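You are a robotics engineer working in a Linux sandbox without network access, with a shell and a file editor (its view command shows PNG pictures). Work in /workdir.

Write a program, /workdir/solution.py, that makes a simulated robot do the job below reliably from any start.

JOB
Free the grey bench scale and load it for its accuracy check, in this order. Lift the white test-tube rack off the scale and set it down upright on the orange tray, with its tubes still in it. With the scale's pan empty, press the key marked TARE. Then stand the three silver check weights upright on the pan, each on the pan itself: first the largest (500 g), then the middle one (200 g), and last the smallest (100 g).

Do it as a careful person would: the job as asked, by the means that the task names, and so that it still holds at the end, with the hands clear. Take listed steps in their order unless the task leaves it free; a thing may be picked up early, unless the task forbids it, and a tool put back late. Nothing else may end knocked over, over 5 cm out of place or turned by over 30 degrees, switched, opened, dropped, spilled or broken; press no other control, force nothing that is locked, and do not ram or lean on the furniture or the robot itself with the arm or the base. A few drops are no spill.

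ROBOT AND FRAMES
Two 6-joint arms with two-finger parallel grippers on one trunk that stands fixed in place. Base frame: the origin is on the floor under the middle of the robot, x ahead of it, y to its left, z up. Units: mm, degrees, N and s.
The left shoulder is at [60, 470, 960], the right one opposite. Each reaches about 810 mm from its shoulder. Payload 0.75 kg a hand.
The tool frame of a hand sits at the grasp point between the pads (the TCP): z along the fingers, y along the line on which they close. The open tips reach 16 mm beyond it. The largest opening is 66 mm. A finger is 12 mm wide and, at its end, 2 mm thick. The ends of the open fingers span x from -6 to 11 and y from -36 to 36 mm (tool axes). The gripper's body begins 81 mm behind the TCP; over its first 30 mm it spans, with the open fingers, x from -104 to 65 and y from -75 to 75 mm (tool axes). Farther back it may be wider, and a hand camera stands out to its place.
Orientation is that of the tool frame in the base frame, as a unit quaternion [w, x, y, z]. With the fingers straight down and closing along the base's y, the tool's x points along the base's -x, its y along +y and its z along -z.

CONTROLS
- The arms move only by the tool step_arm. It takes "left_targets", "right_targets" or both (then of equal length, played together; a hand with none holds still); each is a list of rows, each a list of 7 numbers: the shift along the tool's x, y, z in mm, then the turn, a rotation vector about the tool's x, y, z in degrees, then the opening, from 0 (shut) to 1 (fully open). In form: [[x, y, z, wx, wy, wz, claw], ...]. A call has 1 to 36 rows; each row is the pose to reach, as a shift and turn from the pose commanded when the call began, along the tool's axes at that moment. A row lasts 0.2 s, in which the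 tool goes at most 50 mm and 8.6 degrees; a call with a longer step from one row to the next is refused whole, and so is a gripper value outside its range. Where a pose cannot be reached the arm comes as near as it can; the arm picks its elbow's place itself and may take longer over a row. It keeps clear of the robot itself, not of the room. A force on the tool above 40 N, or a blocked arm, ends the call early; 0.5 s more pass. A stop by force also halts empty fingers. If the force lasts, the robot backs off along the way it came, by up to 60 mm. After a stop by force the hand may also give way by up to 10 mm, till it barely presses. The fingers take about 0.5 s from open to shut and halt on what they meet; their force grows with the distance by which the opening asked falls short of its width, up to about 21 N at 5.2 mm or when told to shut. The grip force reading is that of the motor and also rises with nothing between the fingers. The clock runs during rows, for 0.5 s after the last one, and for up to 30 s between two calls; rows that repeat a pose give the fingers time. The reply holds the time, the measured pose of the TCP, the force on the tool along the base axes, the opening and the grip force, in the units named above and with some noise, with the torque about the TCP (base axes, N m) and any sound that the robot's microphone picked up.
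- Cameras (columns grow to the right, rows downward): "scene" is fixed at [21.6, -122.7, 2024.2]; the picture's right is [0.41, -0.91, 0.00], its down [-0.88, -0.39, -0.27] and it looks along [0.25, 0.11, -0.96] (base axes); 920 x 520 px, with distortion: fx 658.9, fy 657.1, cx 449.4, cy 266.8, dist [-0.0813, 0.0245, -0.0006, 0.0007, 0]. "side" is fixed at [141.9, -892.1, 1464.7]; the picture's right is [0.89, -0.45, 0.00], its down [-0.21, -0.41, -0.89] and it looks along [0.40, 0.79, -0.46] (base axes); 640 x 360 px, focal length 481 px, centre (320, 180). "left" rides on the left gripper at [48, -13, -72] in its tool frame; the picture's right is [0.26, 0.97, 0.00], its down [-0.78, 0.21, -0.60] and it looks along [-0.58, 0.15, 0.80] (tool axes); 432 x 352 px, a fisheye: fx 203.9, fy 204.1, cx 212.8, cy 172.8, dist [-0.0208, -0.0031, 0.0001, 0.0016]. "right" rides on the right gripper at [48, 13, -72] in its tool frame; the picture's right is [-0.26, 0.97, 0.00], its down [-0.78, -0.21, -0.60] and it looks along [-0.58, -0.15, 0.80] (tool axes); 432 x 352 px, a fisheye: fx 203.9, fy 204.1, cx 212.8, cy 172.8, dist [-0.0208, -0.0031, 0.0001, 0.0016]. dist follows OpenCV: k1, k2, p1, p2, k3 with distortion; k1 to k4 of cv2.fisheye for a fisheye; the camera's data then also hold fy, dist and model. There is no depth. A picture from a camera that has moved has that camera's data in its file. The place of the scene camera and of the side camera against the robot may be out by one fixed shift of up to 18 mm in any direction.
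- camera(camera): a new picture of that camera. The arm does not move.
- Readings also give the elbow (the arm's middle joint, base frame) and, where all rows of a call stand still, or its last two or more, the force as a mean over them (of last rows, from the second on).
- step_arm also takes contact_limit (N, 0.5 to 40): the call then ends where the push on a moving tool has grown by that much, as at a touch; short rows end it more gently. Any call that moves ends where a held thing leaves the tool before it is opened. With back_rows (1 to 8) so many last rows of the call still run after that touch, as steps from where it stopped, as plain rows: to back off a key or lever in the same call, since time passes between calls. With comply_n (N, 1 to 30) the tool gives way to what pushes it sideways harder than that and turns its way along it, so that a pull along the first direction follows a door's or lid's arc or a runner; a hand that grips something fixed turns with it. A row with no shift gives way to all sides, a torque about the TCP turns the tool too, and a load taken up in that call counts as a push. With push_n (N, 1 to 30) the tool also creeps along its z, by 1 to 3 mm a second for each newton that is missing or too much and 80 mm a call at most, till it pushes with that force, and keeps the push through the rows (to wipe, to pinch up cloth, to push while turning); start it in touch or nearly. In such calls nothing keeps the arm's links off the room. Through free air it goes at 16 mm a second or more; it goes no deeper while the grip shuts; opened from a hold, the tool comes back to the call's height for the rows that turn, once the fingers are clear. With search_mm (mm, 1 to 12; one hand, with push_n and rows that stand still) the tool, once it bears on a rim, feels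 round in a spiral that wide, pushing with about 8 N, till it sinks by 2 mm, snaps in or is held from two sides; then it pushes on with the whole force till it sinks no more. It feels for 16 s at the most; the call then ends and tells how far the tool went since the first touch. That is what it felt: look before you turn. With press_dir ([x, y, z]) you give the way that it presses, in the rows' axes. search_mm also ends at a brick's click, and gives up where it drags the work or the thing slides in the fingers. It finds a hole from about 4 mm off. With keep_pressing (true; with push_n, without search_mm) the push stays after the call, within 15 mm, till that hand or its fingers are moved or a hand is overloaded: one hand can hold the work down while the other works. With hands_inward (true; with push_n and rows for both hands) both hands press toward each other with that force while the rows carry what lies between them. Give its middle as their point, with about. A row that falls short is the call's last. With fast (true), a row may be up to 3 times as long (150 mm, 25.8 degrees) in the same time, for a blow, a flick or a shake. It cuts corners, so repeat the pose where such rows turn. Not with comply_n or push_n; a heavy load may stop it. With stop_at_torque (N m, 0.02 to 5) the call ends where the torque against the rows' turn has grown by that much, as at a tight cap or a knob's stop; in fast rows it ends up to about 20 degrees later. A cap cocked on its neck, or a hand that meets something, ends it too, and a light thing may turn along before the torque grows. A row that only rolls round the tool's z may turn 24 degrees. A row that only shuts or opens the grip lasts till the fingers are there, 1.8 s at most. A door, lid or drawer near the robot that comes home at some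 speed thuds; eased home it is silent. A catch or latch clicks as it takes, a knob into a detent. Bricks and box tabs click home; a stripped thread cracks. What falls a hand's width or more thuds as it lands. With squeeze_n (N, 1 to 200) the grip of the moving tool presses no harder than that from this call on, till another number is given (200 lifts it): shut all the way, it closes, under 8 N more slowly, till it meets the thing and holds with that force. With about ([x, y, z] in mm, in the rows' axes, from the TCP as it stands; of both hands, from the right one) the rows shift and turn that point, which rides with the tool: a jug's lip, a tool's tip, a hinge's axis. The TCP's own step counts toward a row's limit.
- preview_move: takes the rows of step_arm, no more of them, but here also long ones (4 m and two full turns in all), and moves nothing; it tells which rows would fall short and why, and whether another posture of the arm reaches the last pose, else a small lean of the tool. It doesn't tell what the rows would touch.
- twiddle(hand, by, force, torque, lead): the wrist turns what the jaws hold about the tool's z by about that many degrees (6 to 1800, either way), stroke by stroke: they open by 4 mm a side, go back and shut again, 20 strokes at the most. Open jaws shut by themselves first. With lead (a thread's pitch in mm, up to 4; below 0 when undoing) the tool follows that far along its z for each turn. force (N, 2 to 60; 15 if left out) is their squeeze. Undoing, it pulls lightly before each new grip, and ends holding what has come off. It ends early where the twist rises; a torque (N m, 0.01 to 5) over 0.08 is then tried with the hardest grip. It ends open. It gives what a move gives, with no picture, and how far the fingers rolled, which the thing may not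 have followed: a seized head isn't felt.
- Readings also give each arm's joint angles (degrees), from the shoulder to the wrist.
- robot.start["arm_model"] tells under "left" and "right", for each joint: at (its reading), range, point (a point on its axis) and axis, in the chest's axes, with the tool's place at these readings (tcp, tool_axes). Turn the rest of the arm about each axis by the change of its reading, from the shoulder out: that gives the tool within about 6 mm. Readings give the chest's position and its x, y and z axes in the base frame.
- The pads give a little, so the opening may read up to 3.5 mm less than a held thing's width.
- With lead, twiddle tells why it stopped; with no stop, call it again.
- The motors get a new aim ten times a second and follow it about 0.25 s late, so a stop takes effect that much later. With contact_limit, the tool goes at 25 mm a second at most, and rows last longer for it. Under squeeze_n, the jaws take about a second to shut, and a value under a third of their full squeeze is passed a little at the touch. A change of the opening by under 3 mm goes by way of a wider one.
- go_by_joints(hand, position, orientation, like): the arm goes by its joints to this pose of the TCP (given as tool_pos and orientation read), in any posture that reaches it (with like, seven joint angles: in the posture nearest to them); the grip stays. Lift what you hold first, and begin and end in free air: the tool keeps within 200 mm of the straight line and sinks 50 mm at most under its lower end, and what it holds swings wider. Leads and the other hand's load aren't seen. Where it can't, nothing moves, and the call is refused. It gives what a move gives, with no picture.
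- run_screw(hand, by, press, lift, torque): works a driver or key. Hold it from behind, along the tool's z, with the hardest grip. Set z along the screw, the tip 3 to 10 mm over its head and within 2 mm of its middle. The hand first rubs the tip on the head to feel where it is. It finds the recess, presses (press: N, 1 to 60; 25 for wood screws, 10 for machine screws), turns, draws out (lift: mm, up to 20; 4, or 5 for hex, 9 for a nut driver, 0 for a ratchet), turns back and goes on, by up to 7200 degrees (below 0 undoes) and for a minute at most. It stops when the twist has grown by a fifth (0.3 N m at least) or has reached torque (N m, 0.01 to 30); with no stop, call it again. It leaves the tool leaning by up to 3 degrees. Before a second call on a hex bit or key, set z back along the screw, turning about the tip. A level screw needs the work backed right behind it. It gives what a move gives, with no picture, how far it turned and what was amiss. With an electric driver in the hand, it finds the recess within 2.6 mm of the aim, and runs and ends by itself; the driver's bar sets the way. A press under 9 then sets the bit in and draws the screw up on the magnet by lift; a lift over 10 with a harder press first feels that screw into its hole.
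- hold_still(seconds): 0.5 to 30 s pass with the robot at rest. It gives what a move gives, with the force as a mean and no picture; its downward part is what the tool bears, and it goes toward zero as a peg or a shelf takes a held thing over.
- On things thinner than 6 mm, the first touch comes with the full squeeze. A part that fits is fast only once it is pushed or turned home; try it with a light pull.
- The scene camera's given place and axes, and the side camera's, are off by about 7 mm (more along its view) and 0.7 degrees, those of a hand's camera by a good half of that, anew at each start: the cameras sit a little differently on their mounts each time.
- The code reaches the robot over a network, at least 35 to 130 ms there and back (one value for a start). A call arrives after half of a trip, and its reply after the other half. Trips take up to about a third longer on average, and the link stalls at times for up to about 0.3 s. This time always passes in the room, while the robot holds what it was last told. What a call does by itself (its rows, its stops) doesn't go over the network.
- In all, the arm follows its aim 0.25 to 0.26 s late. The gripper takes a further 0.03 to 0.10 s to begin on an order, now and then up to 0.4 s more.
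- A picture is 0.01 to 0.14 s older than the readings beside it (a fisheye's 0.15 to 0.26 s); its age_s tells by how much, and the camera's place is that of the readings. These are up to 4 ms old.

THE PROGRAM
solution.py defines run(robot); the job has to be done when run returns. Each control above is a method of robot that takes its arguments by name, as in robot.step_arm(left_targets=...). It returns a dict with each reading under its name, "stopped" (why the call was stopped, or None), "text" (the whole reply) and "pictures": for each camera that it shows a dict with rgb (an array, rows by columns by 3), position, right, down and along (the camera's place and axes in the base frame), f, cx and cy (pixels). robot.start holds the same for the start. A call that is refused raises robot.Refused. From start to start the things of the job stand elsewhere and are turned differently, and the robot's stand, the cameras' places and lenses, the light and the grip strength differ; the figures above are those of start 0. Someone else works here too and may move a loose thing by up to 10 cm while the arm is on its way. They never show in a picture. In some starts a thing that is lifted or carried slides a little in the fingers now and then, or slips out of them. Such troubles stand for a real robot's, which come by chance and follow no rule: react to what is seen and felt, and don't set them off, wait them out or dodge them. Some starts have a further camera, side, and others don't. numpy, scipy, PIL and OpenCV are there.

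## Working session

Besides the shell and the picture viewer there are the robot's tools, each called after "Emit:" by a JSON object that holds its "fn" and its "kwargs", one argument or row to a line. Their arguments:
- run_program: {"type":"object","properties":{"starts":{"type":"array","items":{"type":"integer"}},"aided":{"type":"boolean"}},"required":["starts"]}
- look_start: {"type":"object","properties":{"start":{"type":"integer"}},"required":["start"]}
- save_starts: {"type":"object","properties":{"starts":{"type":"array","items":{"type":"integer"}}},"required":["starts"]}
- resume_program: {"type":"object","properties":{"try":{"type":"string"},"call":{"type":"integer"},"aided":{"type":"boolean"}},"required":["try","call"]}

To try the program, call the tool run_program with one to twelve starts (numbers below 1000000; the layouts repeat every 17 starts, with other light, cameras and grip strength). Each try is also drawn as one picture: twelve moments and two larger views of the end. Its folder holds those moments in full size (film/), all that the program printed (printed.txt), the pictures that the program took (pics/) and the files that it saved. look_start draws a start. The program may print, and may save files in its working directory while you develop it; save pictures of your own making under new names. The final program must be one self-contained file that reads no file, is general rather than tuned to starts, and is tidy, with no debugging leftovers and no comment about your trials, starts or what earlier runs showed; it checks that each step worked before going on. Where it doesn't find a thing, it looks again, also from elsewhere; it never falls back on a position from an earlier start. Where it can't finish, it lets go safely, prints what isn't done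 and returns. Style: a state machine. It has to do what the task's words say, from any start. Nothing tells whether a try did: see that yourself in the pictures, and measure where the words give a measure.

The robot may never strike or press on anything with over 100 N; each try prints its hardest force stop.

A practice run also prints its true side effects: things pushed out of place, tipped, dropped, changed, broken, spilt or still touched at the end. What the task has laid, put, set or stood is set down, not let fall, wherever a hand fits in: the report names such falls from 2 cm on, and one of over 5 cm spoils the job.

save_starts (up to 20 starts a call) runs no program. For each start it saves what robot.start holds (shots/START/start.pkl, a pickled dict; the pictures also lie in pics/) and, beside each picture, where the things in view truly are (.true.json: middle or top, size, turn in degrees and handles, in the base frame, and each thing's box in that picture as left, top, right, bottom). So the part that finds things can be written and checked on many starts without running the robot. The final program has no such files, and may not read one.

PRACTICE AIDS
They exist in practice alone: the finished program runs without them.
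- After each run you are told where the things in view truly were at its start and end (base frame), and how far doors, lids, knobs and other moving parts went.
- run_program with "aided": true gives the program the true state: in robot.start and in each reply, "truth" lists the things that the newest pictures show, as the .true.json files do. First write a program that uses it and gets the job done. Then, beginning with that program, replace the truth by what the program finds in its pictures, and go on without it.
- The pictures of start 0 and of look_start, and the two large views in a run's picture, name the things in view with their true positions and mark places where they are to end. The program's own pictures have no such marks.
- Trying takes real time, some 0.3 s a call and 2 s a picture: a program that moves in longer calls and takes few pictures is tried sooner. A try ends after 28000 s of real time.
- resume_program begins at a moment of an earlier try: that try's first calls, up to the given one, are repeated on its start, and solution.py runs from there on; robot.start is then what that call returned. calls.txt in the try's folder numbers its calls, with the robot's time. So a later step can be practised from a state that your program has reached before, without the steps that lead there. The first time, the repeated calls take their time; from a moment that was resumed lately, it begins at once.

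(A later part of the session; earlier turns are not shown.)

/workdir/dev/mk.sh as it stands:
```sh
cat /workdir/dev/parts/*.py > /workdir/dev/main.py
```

```bash
cd /workdir; cat dev/cfg.json; cat solution.py | head -30; wc -l dev/main.py dev/parts/*; ls runs | tail -5
```

```text
{}
import sys
sys.path.insert(0, "/workdir/dev")
from wrap import run
  2010 dev/main.py
   251 dev/parts/a_base.py
    58 dev/parts/b_fingers.py
   155 dev/parts/c_rack.py
    51 dev/parts/d_arm.py
   196 dev/parts/e_hand.py
   140 dev/parts/m_plan.py
   132 dev/parts/n_room.py
   227 dev/parts/o_find.py
   215 dev/parts/p_moves.py
   585 dev/parts/r_job.py
  4020 total
028_start117
028_start118
028_start119
028_start120
029_start120
```

```bash
cd /workdir; sh dev/mk.sh; cat dev/parts/r_job.py | head -330
```

```text
# ---------------------------------------------------------------- the job

PINCHED_WIDTH = 42.5
TUBE_WIDTH = 34.5  # fingers that shut closer than this have slipped off the rack onto a tube
EMPTY_WIDTH = 5.0
EXACT = [3, 3, 1.5, 0.6, 0.6, 0.8]  # spreads of poses that the hands learn from
ONLY_LEVEL = [500, 500, 1.5, 0.6, 0.6, 100]
MAX_TROUBLES = 12  # in any one step of the job
MAX_STATES = 300


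class Job:
    """The state machine. Each state is a method that gives the next one, or raises Trouble."""

    def __init__(self, robot):
        self.link = Link(robot)
        self.hands = [Hand(self.link, name) for name in ("left", "right")]
        self.room = Room()
        self.scene_error = None  # how far the scene camera's stated height is out
        self.backdrop = None  # the scene camera's view before the last load was taken up
        self.fallen = {}  # for each thing that has left a hand unbidden, the pose in which it was last held
        self.misses = []  # weights that a hand did not find where they had seemed to be
        self.pinch = None  # the grip on the rack while it is held
        self.goal = self.places = None  # where the load is to go, and where else it might
        self.placed = set()  # the things that a hand has set down, and has not taken up since
        self.tared = self.post_sought = False
        self.troubles = 0

    def run(self):
        state = self.survey
        for _ in range(MAX_STATES):
            try:
                state = state()
            except (Trouble, ValueError) as trouble:
                print(f"{state.__name__}: {trouble}")
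                self.troubles += 1
                state = self.recover
            if state == self.finish or self.troubles >= MAX_TROUBLES:
                break
        self.finish()

    def left_to_do(self):
        """The steps that are not done, in their order."""
        steps = {"rack": "rack" in self.placed and self.room.rack_on_tray(), "tare": self.tared}
        steps |= {size: size in self.placed and self.room.on_pan(size) for size in WEIGHTS}
        return [step for step, done in steps.items() if not done]

    def note_fallen(self, name, place):
        """Forgets where a thing is, except that it was last near a place."""
        self.fallen[name] = place
        self.placed.discard(name)
        self.room.weights.pop(name, None)
        if name == "rack":
            self.room.rack = None

    def note_placed(self, name):
        self.placed.add(name)
        self.fallen.pop(name, None)
        self.troubles = max(self.troubles - MAX_TROUBLES // 2, 0)

    # -- moving about

    @property
    def holder(self):
        return next((hand for hand in self.hands if hand.load), None)

    def other(self, hand):
        return self.hands[hand is self.hands[0]]

    def go(self, hand, goal, speed=200, without=()):
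        """Moves a hand to a stance, round the things and the other hand."""
        solids = self.room.solids((*without, hand.load and hand.load.name))
        solids += [block_planes(self.other(hand).tool, *block) for block in (*HAND_BLOCKS, FINGER_BLOCK)]
        (hand.carry if hand.load else hand.follow)(route(hand, goal, solids, self.room.hazard), speed)

    def park(self, hand):
        """Takes an empty hand out to its own side."""
        rest = from_polar(hand, np.array([280, 85 * np.sign(hand.base[1]), 1170, 0, 15, 0]))
        if not hand.load and gap(hand.tool, rest)[0] > 60:
            self.go(hand, rest)
            hand.grip(FULL_OPENING)

    def travel(self, hand, goal, speed=200, without=()):
        self.park(self.other(hand))
        self.go(hand, goal, speed, without)

    def look_at(self, hands, place, distance, heading=0, zoom=1):
        """Brings one of some hands to see a place; gives the hand and its view."""
        hand, tool = plan_look(hands, self.room, place, distance, heading)
        hand.grip(FULL_OPENING)
        self.travel(hand, tool)
        return hand, hand.look(zoom)

    def let_go(self, hand, distance):
        """Opens the fingers and draws them back."""
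        hand.load = None
        hand.grip(hand.opening)
        hand.move(hand.tool @ shift(0, 0, -distance), 50)

    def back_off(self, hand):
        """Frees a hand whose fingers are set for work, by drawing it back along them."""
        if hand.claw < 1:
            with contextlib.suppress(Trouble):
                self.let_go(hand, 60)

    def empty_hands(self):
        """Sets down what is held, in its refuge if that can be reached, and takes the hands away."""
        for hand in self.hands:
            if hand.load:
                with contextlib.suppress(Trouble, ValueError):
                    self.go(hand, shift(0, 0, 20) @ hand.load.refuge @ inverse(hand.load.held), 80)
                with contextlib.suppress(Trouble):
                    hand.lower(hand.tool, 240)
            self.back_off(hand)
            with contextlib.suppress(Trouble, ValueError):
                self.park(hand)

    # -- looking over the bench

    def scene_view(self):
        """The scene camera's view, less what a hand with a load hides of it."""
        view = View(self.link.picture("scene"), zoom=2)
        if self.scene_error is None:
            tray = locate_tray(view, [20, 20, 20, 0.01, 0.01, 5], self.room.tray)
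            self.scene_error = None if tray is None else tray[2, 3] - TRAY_RIM
        view.pose = shift(0, 0, -(self.scene_error or 0)) @ view.pose
        if self.holder:
            self.holder.hide_in(view)
        return view

    def views(self, names):
        """Pictures of the bench: from the scene camera, then from the hands, first of where the named things were."""
        for hand in self.hands:
            self.park(hand)
        yield self.scene_view()
        yield self.scene_view()
        last_seen = {"rack": self.room.rack} | self.room.weights | self.fallen
        places = [last_seen[name][:3, 3] for name in sorted(names) if last_seen.get(name) is not None]
        x, y = (480, 0) if self.room.pan is None else self.room.pan[:2, 3]
        sweep = [(x + ahead, y + aside, BENCH + 30) for aside in (-290, 290, -480, 520) for ahead in (-90, 100)]
        for place in [*places, (x, y, PAN_TOP), *sweep]:
            try:
                view = self.look_at(self.hands, place, 260, zoom=2)[1]
            except Trouble:
                continue
            yield view

    def see_scale(self, view):
        """Notes the scale and the bench's edge, which stay where they are; tells whether they are known."""
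        room = self.room
        if room.pan is None:
            pan = locate_scale(view, shift(450, 0, PAN_TOP + KEY[2, 3]), WHOLE_BENCH, LEVEL)
            room.pan = None if pan is None else level(*pan[:2, 3], PAN_TOP, yaw_of(pan))
        if room.pan is not None and room.front is None:
            room.front = locate_front(view, room.pan)
        return room.front is not None

    def see_tray(self, view):
        """Notes the tray. One that the rack hides counts as seen while the rack stands within it."""
        room, hand = self.room, self.holder
        rack = hand.tool @ hand.load.held if hand else room.rack
        view.hide(block_points(*SCALE_BLOCK), room.pan, 0)
        if rack is not None:
            view.hide(block_points(*TUBES_BLOCK), rack, 6 if hand else 0)
        tray = locate_tray(view, LEVEL, room.tray)
        if tray is not None:
            room.tray = on_bench(tray)
        return tray is not None or not hand and room.rack_on_tray()

    def see_rack(self, view):
        """Notes the rack, on the pan or lower down. A pose known from near by is kept if this view agrees with it."""
        room = self.room
        if room.rack is not None:
            rack = sight_rack(view, [levelled(room.rack)], (150, 150))
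            if rack is not None and np.less(gap(rack, levelled(room.rack)), (28, 6)).all():
                return True
        decks = PAN_TOP + RACK_HEIGHT, TRAY_FLOOR + RACK_HEIGHT
        rack = sight_rack(view, [shift(*room.pan[:2, 3], z) for z in decks], (300, 750))
        if view.fisheye and "rack" in self.fallen:
            guess = level(*self.fallen["rack"][:2, 3], np.mean(decks), yaw_of(self.fallen["rack"]))
            rack = search_rack(view, guess, guess[:3, 3])
        if rack is not None:
            room.rack = rack
        return rack is not None

    def see_weights(self, view, sizes):
        """Notes those of some weights that a view shows, and gives their names."""
        room, found = self.room, set()

        def seek(frames, misses):
            for size, place in sight_weights(view, frames, misses).items():
                room.weights[size] = place
                view.hide(block_points(*weight_block(size)), place, 0)
                found.add(size)

        near = lattice(np.arange(-14, 15, 2), np.arange(-14, 15, 2), [0]).reshape(-1, 3)
        seek({size: moved(room.weights[size], near) for size in sizes if size in self.placed}, [])
        view.hide(block_points(*TUBES_BLOCK), room.rack, 0)
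        for size in room.weights.keys() - sizes:
            view.hide(block_points(*weight_block(size)), room.weights[size], 0)
        seek({size: self.fallen_poses(view, size) for size in sizes if size in self.fallen}, self.misses)
        view.hide(block_points(*SCALE_BLOCK), room.pan, 0)
        standing = moved(np.eye(4), room.bench_points(2.5))
        seek({size: standing for size in sizes if size not in self.placed | found}, self.misses)
        return found

    def fallen_poses(self, view, size):
        """The poses that a fallen weight may have: on the bench or the pan nearby, where the scene has changed."""
        feet = np.r_[self.room.bench_points(3), self.room.pan_points(3)]
        feet = feet[np.linalg.norm((feet - self.fallen[size][:3, 3])[:, :2], axis=1) < 350]
        if self.backdrop and not view.fisheye:
            change = cv2.blur(np.abs(cv2.GaussianBlur(view.grey - self.backdrop.grey, (0, 0), 1.5)), (11, 11))
            feet = feet[view.sample(change, view.pixels(feet + [0, 0, WEIGHTS[size][0] / 2])) > 8]
        attitudes = np.array([np.eye(4)] + [lying(size, yaw) for yaw in range(0, 360, 15)])
        return moved(attitudes[:, None], feet).reshape(-1, 4, 4)

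    # -- the states

    def survey(self):
        """Finds the scale, the rack and the tray."""
        missing = {"scale", "rack", "tray"}
        for view in self.views(missing):
            for name, see in (("scale", self.see_scale), ("rack", self.see_rack), ("tray", self.see_tray)):
                if name in missing and (name == "scale" or "scale" not in missing) and see(view):
                    missing.remove(name)
            if not missing:
                return self.find_weights
        raise Trouble("not found: " + ", ".join(sorted(missing)))

    def find_weights(self):
        """Looks for all the weights, till those on the pan and the one whose turn it is are found."""
        unseen = list(WEIGHTS)
        missing = WEIGHTS.keys() & {*self.placed, *self.left_to_do()[:1]}
        for view in self.views(missing):
            for size in self.see_weights(view, unseen):
                unseen.remove(size)
                missing.discard(size)
            if not missing:
                if not self.fallen and not view.fisheye:
                    self.backdrop = view
                return self.choose
            if not self.post_sought:
                return self.find_post
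        for size in self.room.weights.keys() & unseen:
            self.note_fallen(size, self.room.weights[size])
        self.misses.clear()
        raise Trouble("weights not found: " + ", ".join(sorted(missing)))

    def find_post(self):
        """Has a hand look where the frame behind the bench ends, for a weight may stand in the recess beside it."""
        room, self.post_sought = self.room, True
        button = np.array([room.front + BENCH_DEPTH - 34, room.pan[1, 3] - 200, BENCH + 290])
        hand = min(self.hands, key=lambda hand: abs(hand.shoulder[1] - button[1]))
        if not hand.sightings:
            self.calibrate(hand)
        bearing = polar(hand, shift(*button))[1]
        self.travel(hand, from_polar(hand, np.array([360, bearing, button[2] + 70, 0, 65, 0])))
        room.post = locate_post(hand.look(), button)
        return self.find_weights

    def choose(self):
        """Goes to the first step that is not done."""
        steps = self.left_to_do()
        if not steps:
            return self.finish
        if steps[0] in WEIGHTS:
            return self.take_weight if steps[0] in self.room.weights else self.find_weights
        return self.take_rack if steps[0] == "rack" else self.press_tare

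    def sight_scale(self, hand, view):
        """The pose of the TARE key in a hand's view, from which the hand also learns its errors."""
        key = self.room.pan @ KEY
        pan = locate_scale(view, key, (100, 100), [10, 10, 10, 4, 4, 4])
        if pan is None:
            raise Trouble(f"the {hand.name} hand does not see the scale's keys")
        return hand.learn("key" if "scale" in hand.sightings else "scale", pan @ KEY, key, [2, 2, 1.5, 0.6, 1, 0.5])

    def calibrate(self, hand):
        """Has a hand look at the scale's panel, and so learn where it truly is."""
        middle = apply(self.room.pan @ KEY, [25, 72, 0])
        self.sight_scale(*self.look_at([hand], middle, 210, (0, 40, -40)[self.troubles % 3]))

    def sight_tray(self, hand):
        """Has a hand look at the tray, which the scene camera may see only in part, and learn its errors from it."""
        room, known = self.room, self.room.tray
        _, view = self.look_at([hand], known[:3, 3], 280, (0, 40, -40)[self.troubles % 3])
        tray = locate_tray(view, [10, 10, 10, 4, 4, 4], known)
        self.park(hand)
        if tray is None:
            raise Trouble(f"the {hand.name} hand does not see the tray")
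        room.tray = on_bench(tray)
        seen = self.see_tray(self.scene_view())
        if seen and np.greater(gap(room.tray, known), (5, 2)).any():
            raise Trouble("the tray is not where it seemed")
        hand.learn("tray", tray, room.tray, EXACT if seen else ONLY_LEVEL)

    def view_rack(self, hand):
        """A hand's view, less what the other hand hides of it."""
        view, other = hand.look(), self.other(hand)
        if other.load:
            other.hide_in(view)
        return view

    def pinch_rack(self, hand, grip, refuge):
        """Guides a hand by its pictures onto one end of the rack and shuts it; False if the rack is elsewhere."""
        room, tool, known = self.room, pinch(*grip), self.room.rack
        hand.grip(PINCH_OPENING)
        self.travel(hand, vantage(hand, shift(0, 0, 30) @ known @ tool @ shift(20, 0, -60)))
        for height, lean, rise in ((62, 6, 18), (25, 3, 9)):
            view = self.view_rack(hand)
            rack = locate_rack(view, [room.rack], lean, rise)
            if rack is None:
                rack = search_rack(view, room.rack, hand.tool[:3, 3])
            if rack is None:
                raise Trouble("the rack is no longer where it was")
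            if np.greater(gap(rack, room.rack), (35, 9)).any():
                room.rack = rack
                self.troubles += 1
                return False
            if "rack" not in self.fallen:
                rack = hand.learn(f"rack {height}", rack, known, EXACT if gap(rack, known)[0] < 10 else ONLY_LEVEL)
            room.rack = rack
            hand.settle(rack @ tool @ shift(0, 0, -height), 1.5, 40)
        for height in (6, -4, -PINCH_DEPTH):
            rack = track_rack(self.view_rack(hand), room.rack, hand.tool)
            if rack is None or gap(rack, room.rack)[0] > 12:
                raise Trouble("the rack was lost from sight")
            room.rack = rack
```

```bash
cd /workdir; cat dev/parts/r_job.py | tail -n +331; cat dev/wrap.py
```

```text
            (hand.settle if height > -PINCH_DEPTH else hand.move)(rack @ tool @ shift(0, 0, -height), speed=35)
        hand.grip(0, 4)
        if abs(hand.width - PINCHED_WIDTH) > 4:
            raise Trouble(f"the fingers shut to {hand.width:.0f} mm, which is not the rack's end")
        self.placed.discard("rack")
        hand.load, self.pinch = Load("rack", RACK_BLOCK, inverse(hand.tool) @ room.rack, refuge), grip
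        return True

    def check_rack(self, hand):
        """Sees how the rack lies in the hand now, or hangs on a tube that the fingers have caught; gives the view."""
        if hand.width < EMPTY_WIDTH:
            raise Trouble("the rack is no longer in the hand")
        view, guess = hand.look(), hand.tool @ hand.load.held
        rack = track_rack(view, guess, hand.tool) if hand.width > TUBE_WIDTH else None
        if rack is None:
            rack = search_rack(view, shift(0, 0, -20) @ guess, hand.tool[:3, 3])
        if rack is None:
            rack = sight_rack(self.scene_view(), [shift(*guess[:2, 3], PAN_TOP + RACK_HEIGHT)], (200, 200))
        if rack is None:
            raise Trouble("the rack is not seen in the hand")
        hand.load.held, self.room.rack = inverse(hand.tool) @ rack, rack
        return view

    def lift_rack(self, hand, height):
        """Levels the rack with its deck at a height, and does so again if it has only sagged in the fingers."""
        lifted = level(*self.room.rack[:2, 3], height, yaw_of(self.room.rack))
        hand.settle(lifted @ inverse(hand.load.held), 2.5, 40)
        self.check_rack(hand)
        if hand.width > TUBE_WIDTH:
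            hand.settle(lifted @ inverse(hand.load.held), 2.5, 40)

    def take_rack(self):
        """Has the hands that will move the rack learn their errors, then pinches one of its ends and lifts it."""
        legs = plan_rack(self.hands, self.room)
        hand, grip, _ = legs[0]
        if "tray" not in legs[-1][0].sightings:
            self.sight_tray(legs[-1][0])
            return self.take_rack
        if "scale" not in hand.sightings:
            self.calibrate(hand)
            return self.take_rack
        if not self.pinch_rack(hand, grip, levelled(self.room.rack)):
            return self.take_rack
        self.lift_rack(hand, apply(self.room.rack, block_points(*RACK_BLOCK))[:, 2].max() + 20)
        return self.carry_rack

    def carry_rack(self):
        """Takes the rack to the tray, or to where the other hand can take it over."""
        hand = self.holder
        self.check_rack(hand)
        if hand.width < TUBE_WIDTH and self.room.bears_rack():
            self.let_go(hand, 60)
        elif hand.width < TUBE_WIDTH and gap(self.room.rack, hand.load.refuge)[0] < STAGE:
            self.empty_hands()
        if not hand.load:
            raise Trouble("the fingers held only a tube")
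        legs = plan_rack(self.hands, self.room, (hand, self.pinch))
        self.goal, target = legs[-1], legs[0][2]
        if len(legs) == 1:
            self.travel(hand, shift(0, 0, 45) @ target @ inverse(hand.load.held), 100)
            return self.set_rack
        if gap(target, self.room.rack)[0] < 10:
            return self.pass_rack
        self.travel(hand, target @ inverse(hand.load.held), 100)
        return self.carry_rack

    def pass_rack(self):
        """Has the other hand pinch the free end of the rack before the first lets go."""
        giver = self.holder
        if not self.pinch_rack(*self.goal):
            return self.carry_rack
        self.let_go(giver, 38)
        giver.move(vantage(giver, shift(0, 0, 45) @ giver.tool))
        self.park(giver)
        self.lift_rack(self.holder, PASSING_HEIGHT)
        return self.carry_rack

    def set_rack(self):
        """Centres the rack over the tray by the hand's pictures, and lowers it till the tray bears it."""
        hand, room = self.holder, self.room
        known, bed = room.tray, inverse(room.tray) @ self.goal[2]
        seen = self.see_tray(self.scene_view())
        if np.greater(gap(room.tray, known), (10, 4)).any():
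            self.troubles += 1
            return self.carry_rack
        room.tray = known
        for height in (40, 18, 7):
            view = self.check_rack(hand)
            view.hide(block_points(*RACK_BLOCK), room.rack)
            tray = track_tray(view, room.tray, [0], [6, 6, 2, 0.5, 0.5, 0.7], 1 if seen else 2)[1]
            if tray is not None:
                room.tray = on_bench(tray)
            elif height > 20 and not seen:
                return self.find_tray
            hand.settle(shift(0, 0, height) @ room.tray @ bed @ inverse(hand.load.held), 1.5, 40)
        if not hand.lower(room.tray @ bed @ inverse(hand.load.held), 17):
            raise Trouble("the tray was not felt under the rack")
        room.rack = hand.tool @ hand.load.held
        self.note_placed("rack")
        self.let_go(hand, 38)
        hand.move(vantage(hand, shift(0, 0, 50) @ hand.tool))
        room.rack = locate_rack(hand.look(), [room.rack], 4.5, 12)
        return self.survey

    def find_tray(self):
        """Holds the rack aside, for the scene camera to see where the tray is now."""
        hand = self.holder
        aside = polar(hand, hand.tool)
        aside[1:3] = aside[1] - 55 * np.sign(hand.base[1]), PASSING_HEIGHT + 10
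        self.travel(hand, from_polar(hand, aside), 100)
        self.see_tray(self.scene_view())
        self.troubles += 1
        return self.carry_rack

    def press_tare(self):
        """Presses the key with shut fingers, till it clicks and a little farther."""
        if any(place[2, 3] > PAN_TOP - 20 for place in self.room.weights.values()):
            raise Trouble("the pan is not empty")
        hand, touch = plan_key(self.hands, self.room)
        if not hand.sightings:
            self.calibrate(hand)
        self.travel(hand, standing_off(self.room.pan @ KEY @ touch))
        key = self.sight_scale(hand, hand.look())
        hand.grip(0)
        hand.settle(key @ shift(0, 0, 25) @ touch, 2)
        self.link.sounds = ""
        hand.settle(key @ shift(0, 0, 7) @ touch)
        for _ in range(8):
            self.tared = "click" in self.link.sounds
            hand.move(shift(*(-1.5 if self.tared else -3) * key[:3, 2]) @ hand.tool, 20)
            if self.tared:
                break
        hand.move(standing_off(key @ touch))
        if not self.tared:
            raise Trouble("the TARE key did not click")
        return self.survey

    def reserved(self, size):
        sizes = list(WEIGHTS)
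        return reserve(self.hands, self.room, sizes[sizes.index(size) + 1:])

    def take_weight(self):
        """Guides a hand by its pictures round the body of the next weight, and lifts it a little."""
        room, size = self.room, self.left_to_do()[0]
        diameter, known = WEIGHTS[size][0], room.weights[size]
        plan = plan_weight(self.hands, room, size, self.reserved(size))
        if plan is None and not self.post_sought:
            return self.find_post
        if plan is None:
            self.misses.append((size, known))
            raise Trouble(f"the {size} weight is out of reach")
        hand, tool, _, self.places = plan
        if not hand.sightings:
            self.calibrate(hand)
            return self.take_weight
        grip = inverse(known) @ tool
        hand.grip(girth(size, grip) + PLAY)
        self.travel(hand, standing_off(tool))
        for reach, back in ((27, 35), (9, 0)):
            weight = locate_weight(hand.look(), size, room.weights[size], reach, 0.27)
            if weight is None:
                self.misses.append((size, known))
                raise Trouble(f"the {size} weight is not where it was seen")
            if np.linalg.norm((weight - room.weights[size])[:2, 3]) > 14:
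                room.weights[size] = at_rest(moved(weight, [0, 0, known[2, 3] - weight[2, 3]]))
                hand.move(standing_off(tool))
                self.troubles += 1
                return self.take_weight
            room.weights[size] = at_rest(hand.learn(size, weight, known, [3, 3, 2.5, 3, 3, 500]) if back else weight)
            hand.settle(room.weights[size] @ grip @ shift(0, 0, -back), 1 + back / 35)
        hand.grip(0, 4)
        if not girth(size, grip) - 4 < hand.width < diameter + 2:
            self.misses.append((size, known))
            raise Trouble(f"the fingers shut to {hand.width:.0f} mm, which is not the {size} weight")
        held = inverse(hand.tool) @ room.weights[size]
        held[1, 3] = 0
        self.placed.discard(size)
        hand.load = Load(size, weight_block(size), held, room.weights[size])
        hand.settle(shift(0, 0, 18) @ hand.tool, 5, 40)
        return self.carry_weight

    def check_weight(self, hand):
        """Tells by the fingers' width whether the weight has newly slid down to its knob, and notes it."""
        load = hand.load
        diameter, height = WEIGHTS[load.name]
        if hand.width < EMPTY_WIDTH:
            raise Trouble(f"the {load.name} weight is no longer in the hand")
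        slid = hand.width < diameter - 4.5 and girth(load.name, inverse(load.held)) == diameter
        if slid:
            load.held = inverse(hand.tool) @ shift(*apply(hand.tool, PADS) - [0, 0, 0.9 * height + 2])
            if not stands(self.places[0][0]):
                self.places = pan_places(self.room, load.name, self.reserved(load.name))
        return slid

    def carry_weight(self):
        """Takes the weight to just over the best of its places."""
        hand = self.holder
        size = hand.load.name
        self.check_weight(hand)
        cost, self.goal = plan_spot(hand, self.room, size, inverse(hand.load.held), self.places, 5)
        if cost > 1000:
            raise Trouble(f"there is no room to set the {size} weight down")
        self.travel(hand, shift(0, 0, 36) @ self.goal, 100)
        return self.carry_weight if self.check_weight(hand) else self.set_weight

    def set_weight(self):
        """Lowers the weight till it is borne, which is early if it has slid in the fingers."""
        hand, room = self.holder, self.room
        size = hand.load.name
        hand.settle(shift(0, 0, 32) @ self.goal, 4)
        borne = hand.lower(self.goal, 17)
        if self.check_weight(hand):
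            return self.carry_weight
        if not borne:
            raise Trouble(f"nothing was felt under the {size} weight")
        room.weights[size] = at_rest(self.goal @ hand.load.held)
        if room.on_pan(size):
            self.note_placed(size)
        self.let_go(hand, 35)
        hand.move(standing_off(self.goal))
        return self.survey

    def recover(self):
        """After a trouble: frees the empty hands, and goes on with what is still held."""
        for hand in self.hands:
            if hand.load and hand.width < EMPTY_WIDTH:
                self.note_fallen(hand.load.name, hand.tool @ hand.load.held)
                hand.load = None
            if not hand.load:
                self.back_off(hand)
        if self.holder is None:
            return self.survey
        load = self.holder.load
        load.troubles += 1
        if load.troubles > 3:
            return self.start_over
        self.park(self.other(self.holder))
        return self.carry_rack if load.name == "rack" else self.carry_weight

    def start_over(self):
        """Puts down what is held, to take it anew."""
        self.empty_hands()
        return self.survey

    def finish(self):
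        """Leaves the hands empty and out of the way, and tells how the job stands."""
        self.empty_hands()
        words = {"rack": "standing the rack on the tray", "tare": "pressing TARE",
                 **{size: f"standing the {size} weight on the pan" for size in WEIGHTS}}
        steps = self.left_to_do()
        print("Not done: " + ", ".join(words[step] for step in steps) if steps else "The scale is tared and loaded.")


def run(robot):
    Job(robot).run()
"""dev wrapper: runs main.Job unchanged, logging pictures (and truth, when aided) for offline study"""
import sys,pickle,time,traceback; sys.path.insert(0,'/workdir/dev')
import main
from main import *
LOG=[]; TH={}; N=[0]; STATE=['']; STEPS=[]
def note(rep):
    for t in rep.get('truth') or []: TH[t['name']]=t
import json,os,copy
CFG=json.load(open('/workdir/dev/cfg.json')); JOB=[None]; SNAP={}
def sabotage(s,k):
    """dev only: lets the load go part way through a carry"""
    job=JOB[0]; (key,rows),=k.items(); h=job.holder
    todo=CFG.get('drop',{})
    if h is None or STATE[0] not in('carry_weight','carry_rack') or len(rows)<9: return
    name=h.load.name+('_'+h.name if h.load.name=='rack' else '')
    if name not in todo: return
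    f=todo.pop(name)
    if f<0: f=np.random.default_rng(int(abs(sum(s.start['left_joint angles'])+sum(s.start['right_tool_pos']))*100)+len(name)+int(-f)).uniform(.2,.75)
    i=int(len(rows)*f); print('  sabotage',name,'call',N[0]+1,'row',i,'of',len(rows))
    for r in rows[i:i+2]: r[6]=min(1,(h.width+9)/66)
def misplace(job,state,robot):
    """dev only: spoils what the job believes of the tray or the rack, as if it had been moved"""
    rng=np.random.default_rng(int(abs(sum(robot.start['left_joint angles'])+sum(robot.start['right_tool_pos']))*100))
    todo=CFG.get('shift')
    if not todo: return
    thing,when,dist=todo[rng.integers(len(todo))]
    if when!=state: return
    a=rng.uniform(0,6.3); d=dist*rng.uniform(.5,1); yaw=rng.uniform(-15,15); del CFG['shift']
    print('  misplace',thing,when,round(d*np.cos(a)),round(d*np.sin(a)),round(yaw))
    old=getattr(job.room,thing); new=shift(d*np.cos(a),d*np.sin(a),0)@old@turn(0,0,yaw); setattr(job.room,thing,new)
    if thing=='tray' and when=='set_rack':
        job.goal=(*job.goal[:2],new@inverse(old)@job.goal[2])
        job.travel(job.holder,shift(0,0,45)@job.goal[2]@inverse(job.holder.load.held),100)
class Rob:
    def __init__(s,r): s.r=r; s.start=r.start; s.Refused=r.Refused; note(r.start)
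    def step_arm(s,**k):
        sabotage(s,k)
        r=s.r.step_arm(**k); N[0]+=1
        STEPS.append(dict(n=N[0],state=STATE[0],**{a:b for a,b in r.items() if a not in('pictures','truth')}))
        if r.get('heard') and STATE[0]!='press_tare': print('  !',N[0],STATE[0],r['heard'])
        if 'short' in r['text'] or 'would meet' in r['text']: print('  !',N[0],STATE[0],[l[:110] for l in r['text'].split('\n') if 'short' in l or 'would meet' in l][:1])
        return r
    def camera(s,**k):
        r=s.r.camera(**k); N[0]+=1; note(r); s.pic=r['pictures'][k['camera']]; return r
class Old:
    def __init__(s,r): s.start=pickle.load(open('/workdir/shots/0/start.pkl','rb'))
def snap(job,name):
    rb=job.link.robot; job.link.robot=None; bd=job.backdrop
    if bd is not None:
        job.backdrop=copy.copy(bd); job.backdrop.rgb=job.backdrop.clear=None; job.backdrop.grey=bd.grey.astype(np.uint8)
    SNAP[N[0]]=(name,pickle.dumps(job)); job.link.robot=rb; job.backdrop=bd
def run(robot):
    rb=Rob(robot); first=None
    if CFG.get('resume'):
        run_,n=CFG['resume']; first,blob=pickle.load(open(f'/workdir/runs/{run_}/snap.pkl','rb'))[n]
        job=pickle.loads(blob); job.link.robot=rb; N[0]=n
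        if 'left_tool_pos' in robot.start: job.link.readings=robot.start
        rb.start=job.link.readings
        for k,v in vars(Job(Old(run_))).items():
            if k not in vars(job): setattr(job,k,v)
        vars(job.room).setdefault('post',None)
    else: job=Job(rb); pickle.dump(robot.start,open('start.pkl','wb'))
    JOB[0]=job
    import copy
    def entry(**k): LOG.append(dict(tag=STATE[0],pic=rb.pic,truth=dict(TH),n=N[0],room=copy.deepcopy(vars(job.room)),**k))
    look=Hand.look; scene=Job.scene_view
    def look2(h,*a,**k):
        v=look(h,*a,**k); entry(hand=h.name,pose=v.pose,tool=h.tool,width=h.width,load=copy.deepcopy(h.load and vars(h.load)),bias=h.bias.copy(),shoulder=h.shoulder.copy()); return v
    learn=Hand.learn; ls=main.least_squares
    def learn2(h,name,*a):
        def ls2(*a,**k): r=ls(*a,**k); MIS.append((name,round(float(np.abs(r.fun).max()),1))); return r
        main.least_squares=ls2
        try: return learn(h,name,*a)
        finally: main.least_squares=ls
    Hand.learn=learn2; MIS=[]
    def scene2(j):
        v=scene(j); entry(hand=None,pose=v.pose); return v
    Hand.look=look2; Job.scene_view=scene2; trace=[]
    def wrap_state(name):
        f=getattr(Job,name)
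        def g(j):
            misplace(j,name,robot)
            STATE[0]=name; snap(j,name); trace.append(f'{name}@{N[0]}')
            try: return f(j)
            except Trouble: print(f'[{N[0]}]',end=' '); raise
            except ValueError: print(traceback.format_exc()[-600:]); raise
        g.__name__=name; setattr(Job,name,g); return name,f
    old=[wrap_state(n) for n in dir(Job) if n in ('survey find_weights find_post take_rack carry_rack pass_rack set_rack find_tray press_tare take_weight carry_weight set_weight recover start_over').split()]
    try:
        if first:
            sv=Job.survey; once=[getattr(job,first)]
            def survey(): del job.survey; return once[0]
            job.survey=survey
        job.run()
    except Exception: print(traceback.format_exc()[-900:])
    finally:
        Hand.look=look; Job.scene_view=scene; Hand.learn=learn
        for n,f in old: setattr(Job,n,f)
    print('calls',N[0]); open('trace.txt','w').write(' '.join(trace)+'\n'+str(MIS))
    pickle.dump(SNAP,open('snap.pkl','wb')); pickle.dump(LOG,open('log.pkl','wb')); pickle.dump(STEPS,open('steps.pkl','wb'))
```

```bash
cd /workdir; echo '{"shift":[["tray","set_rack",100],["rack","take_rack",50]]}' > dev/cfg.json; cat solution.py
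```

```text
import sys
sys.path.insert(0, "/workdir/dev")
from wrap import run
```

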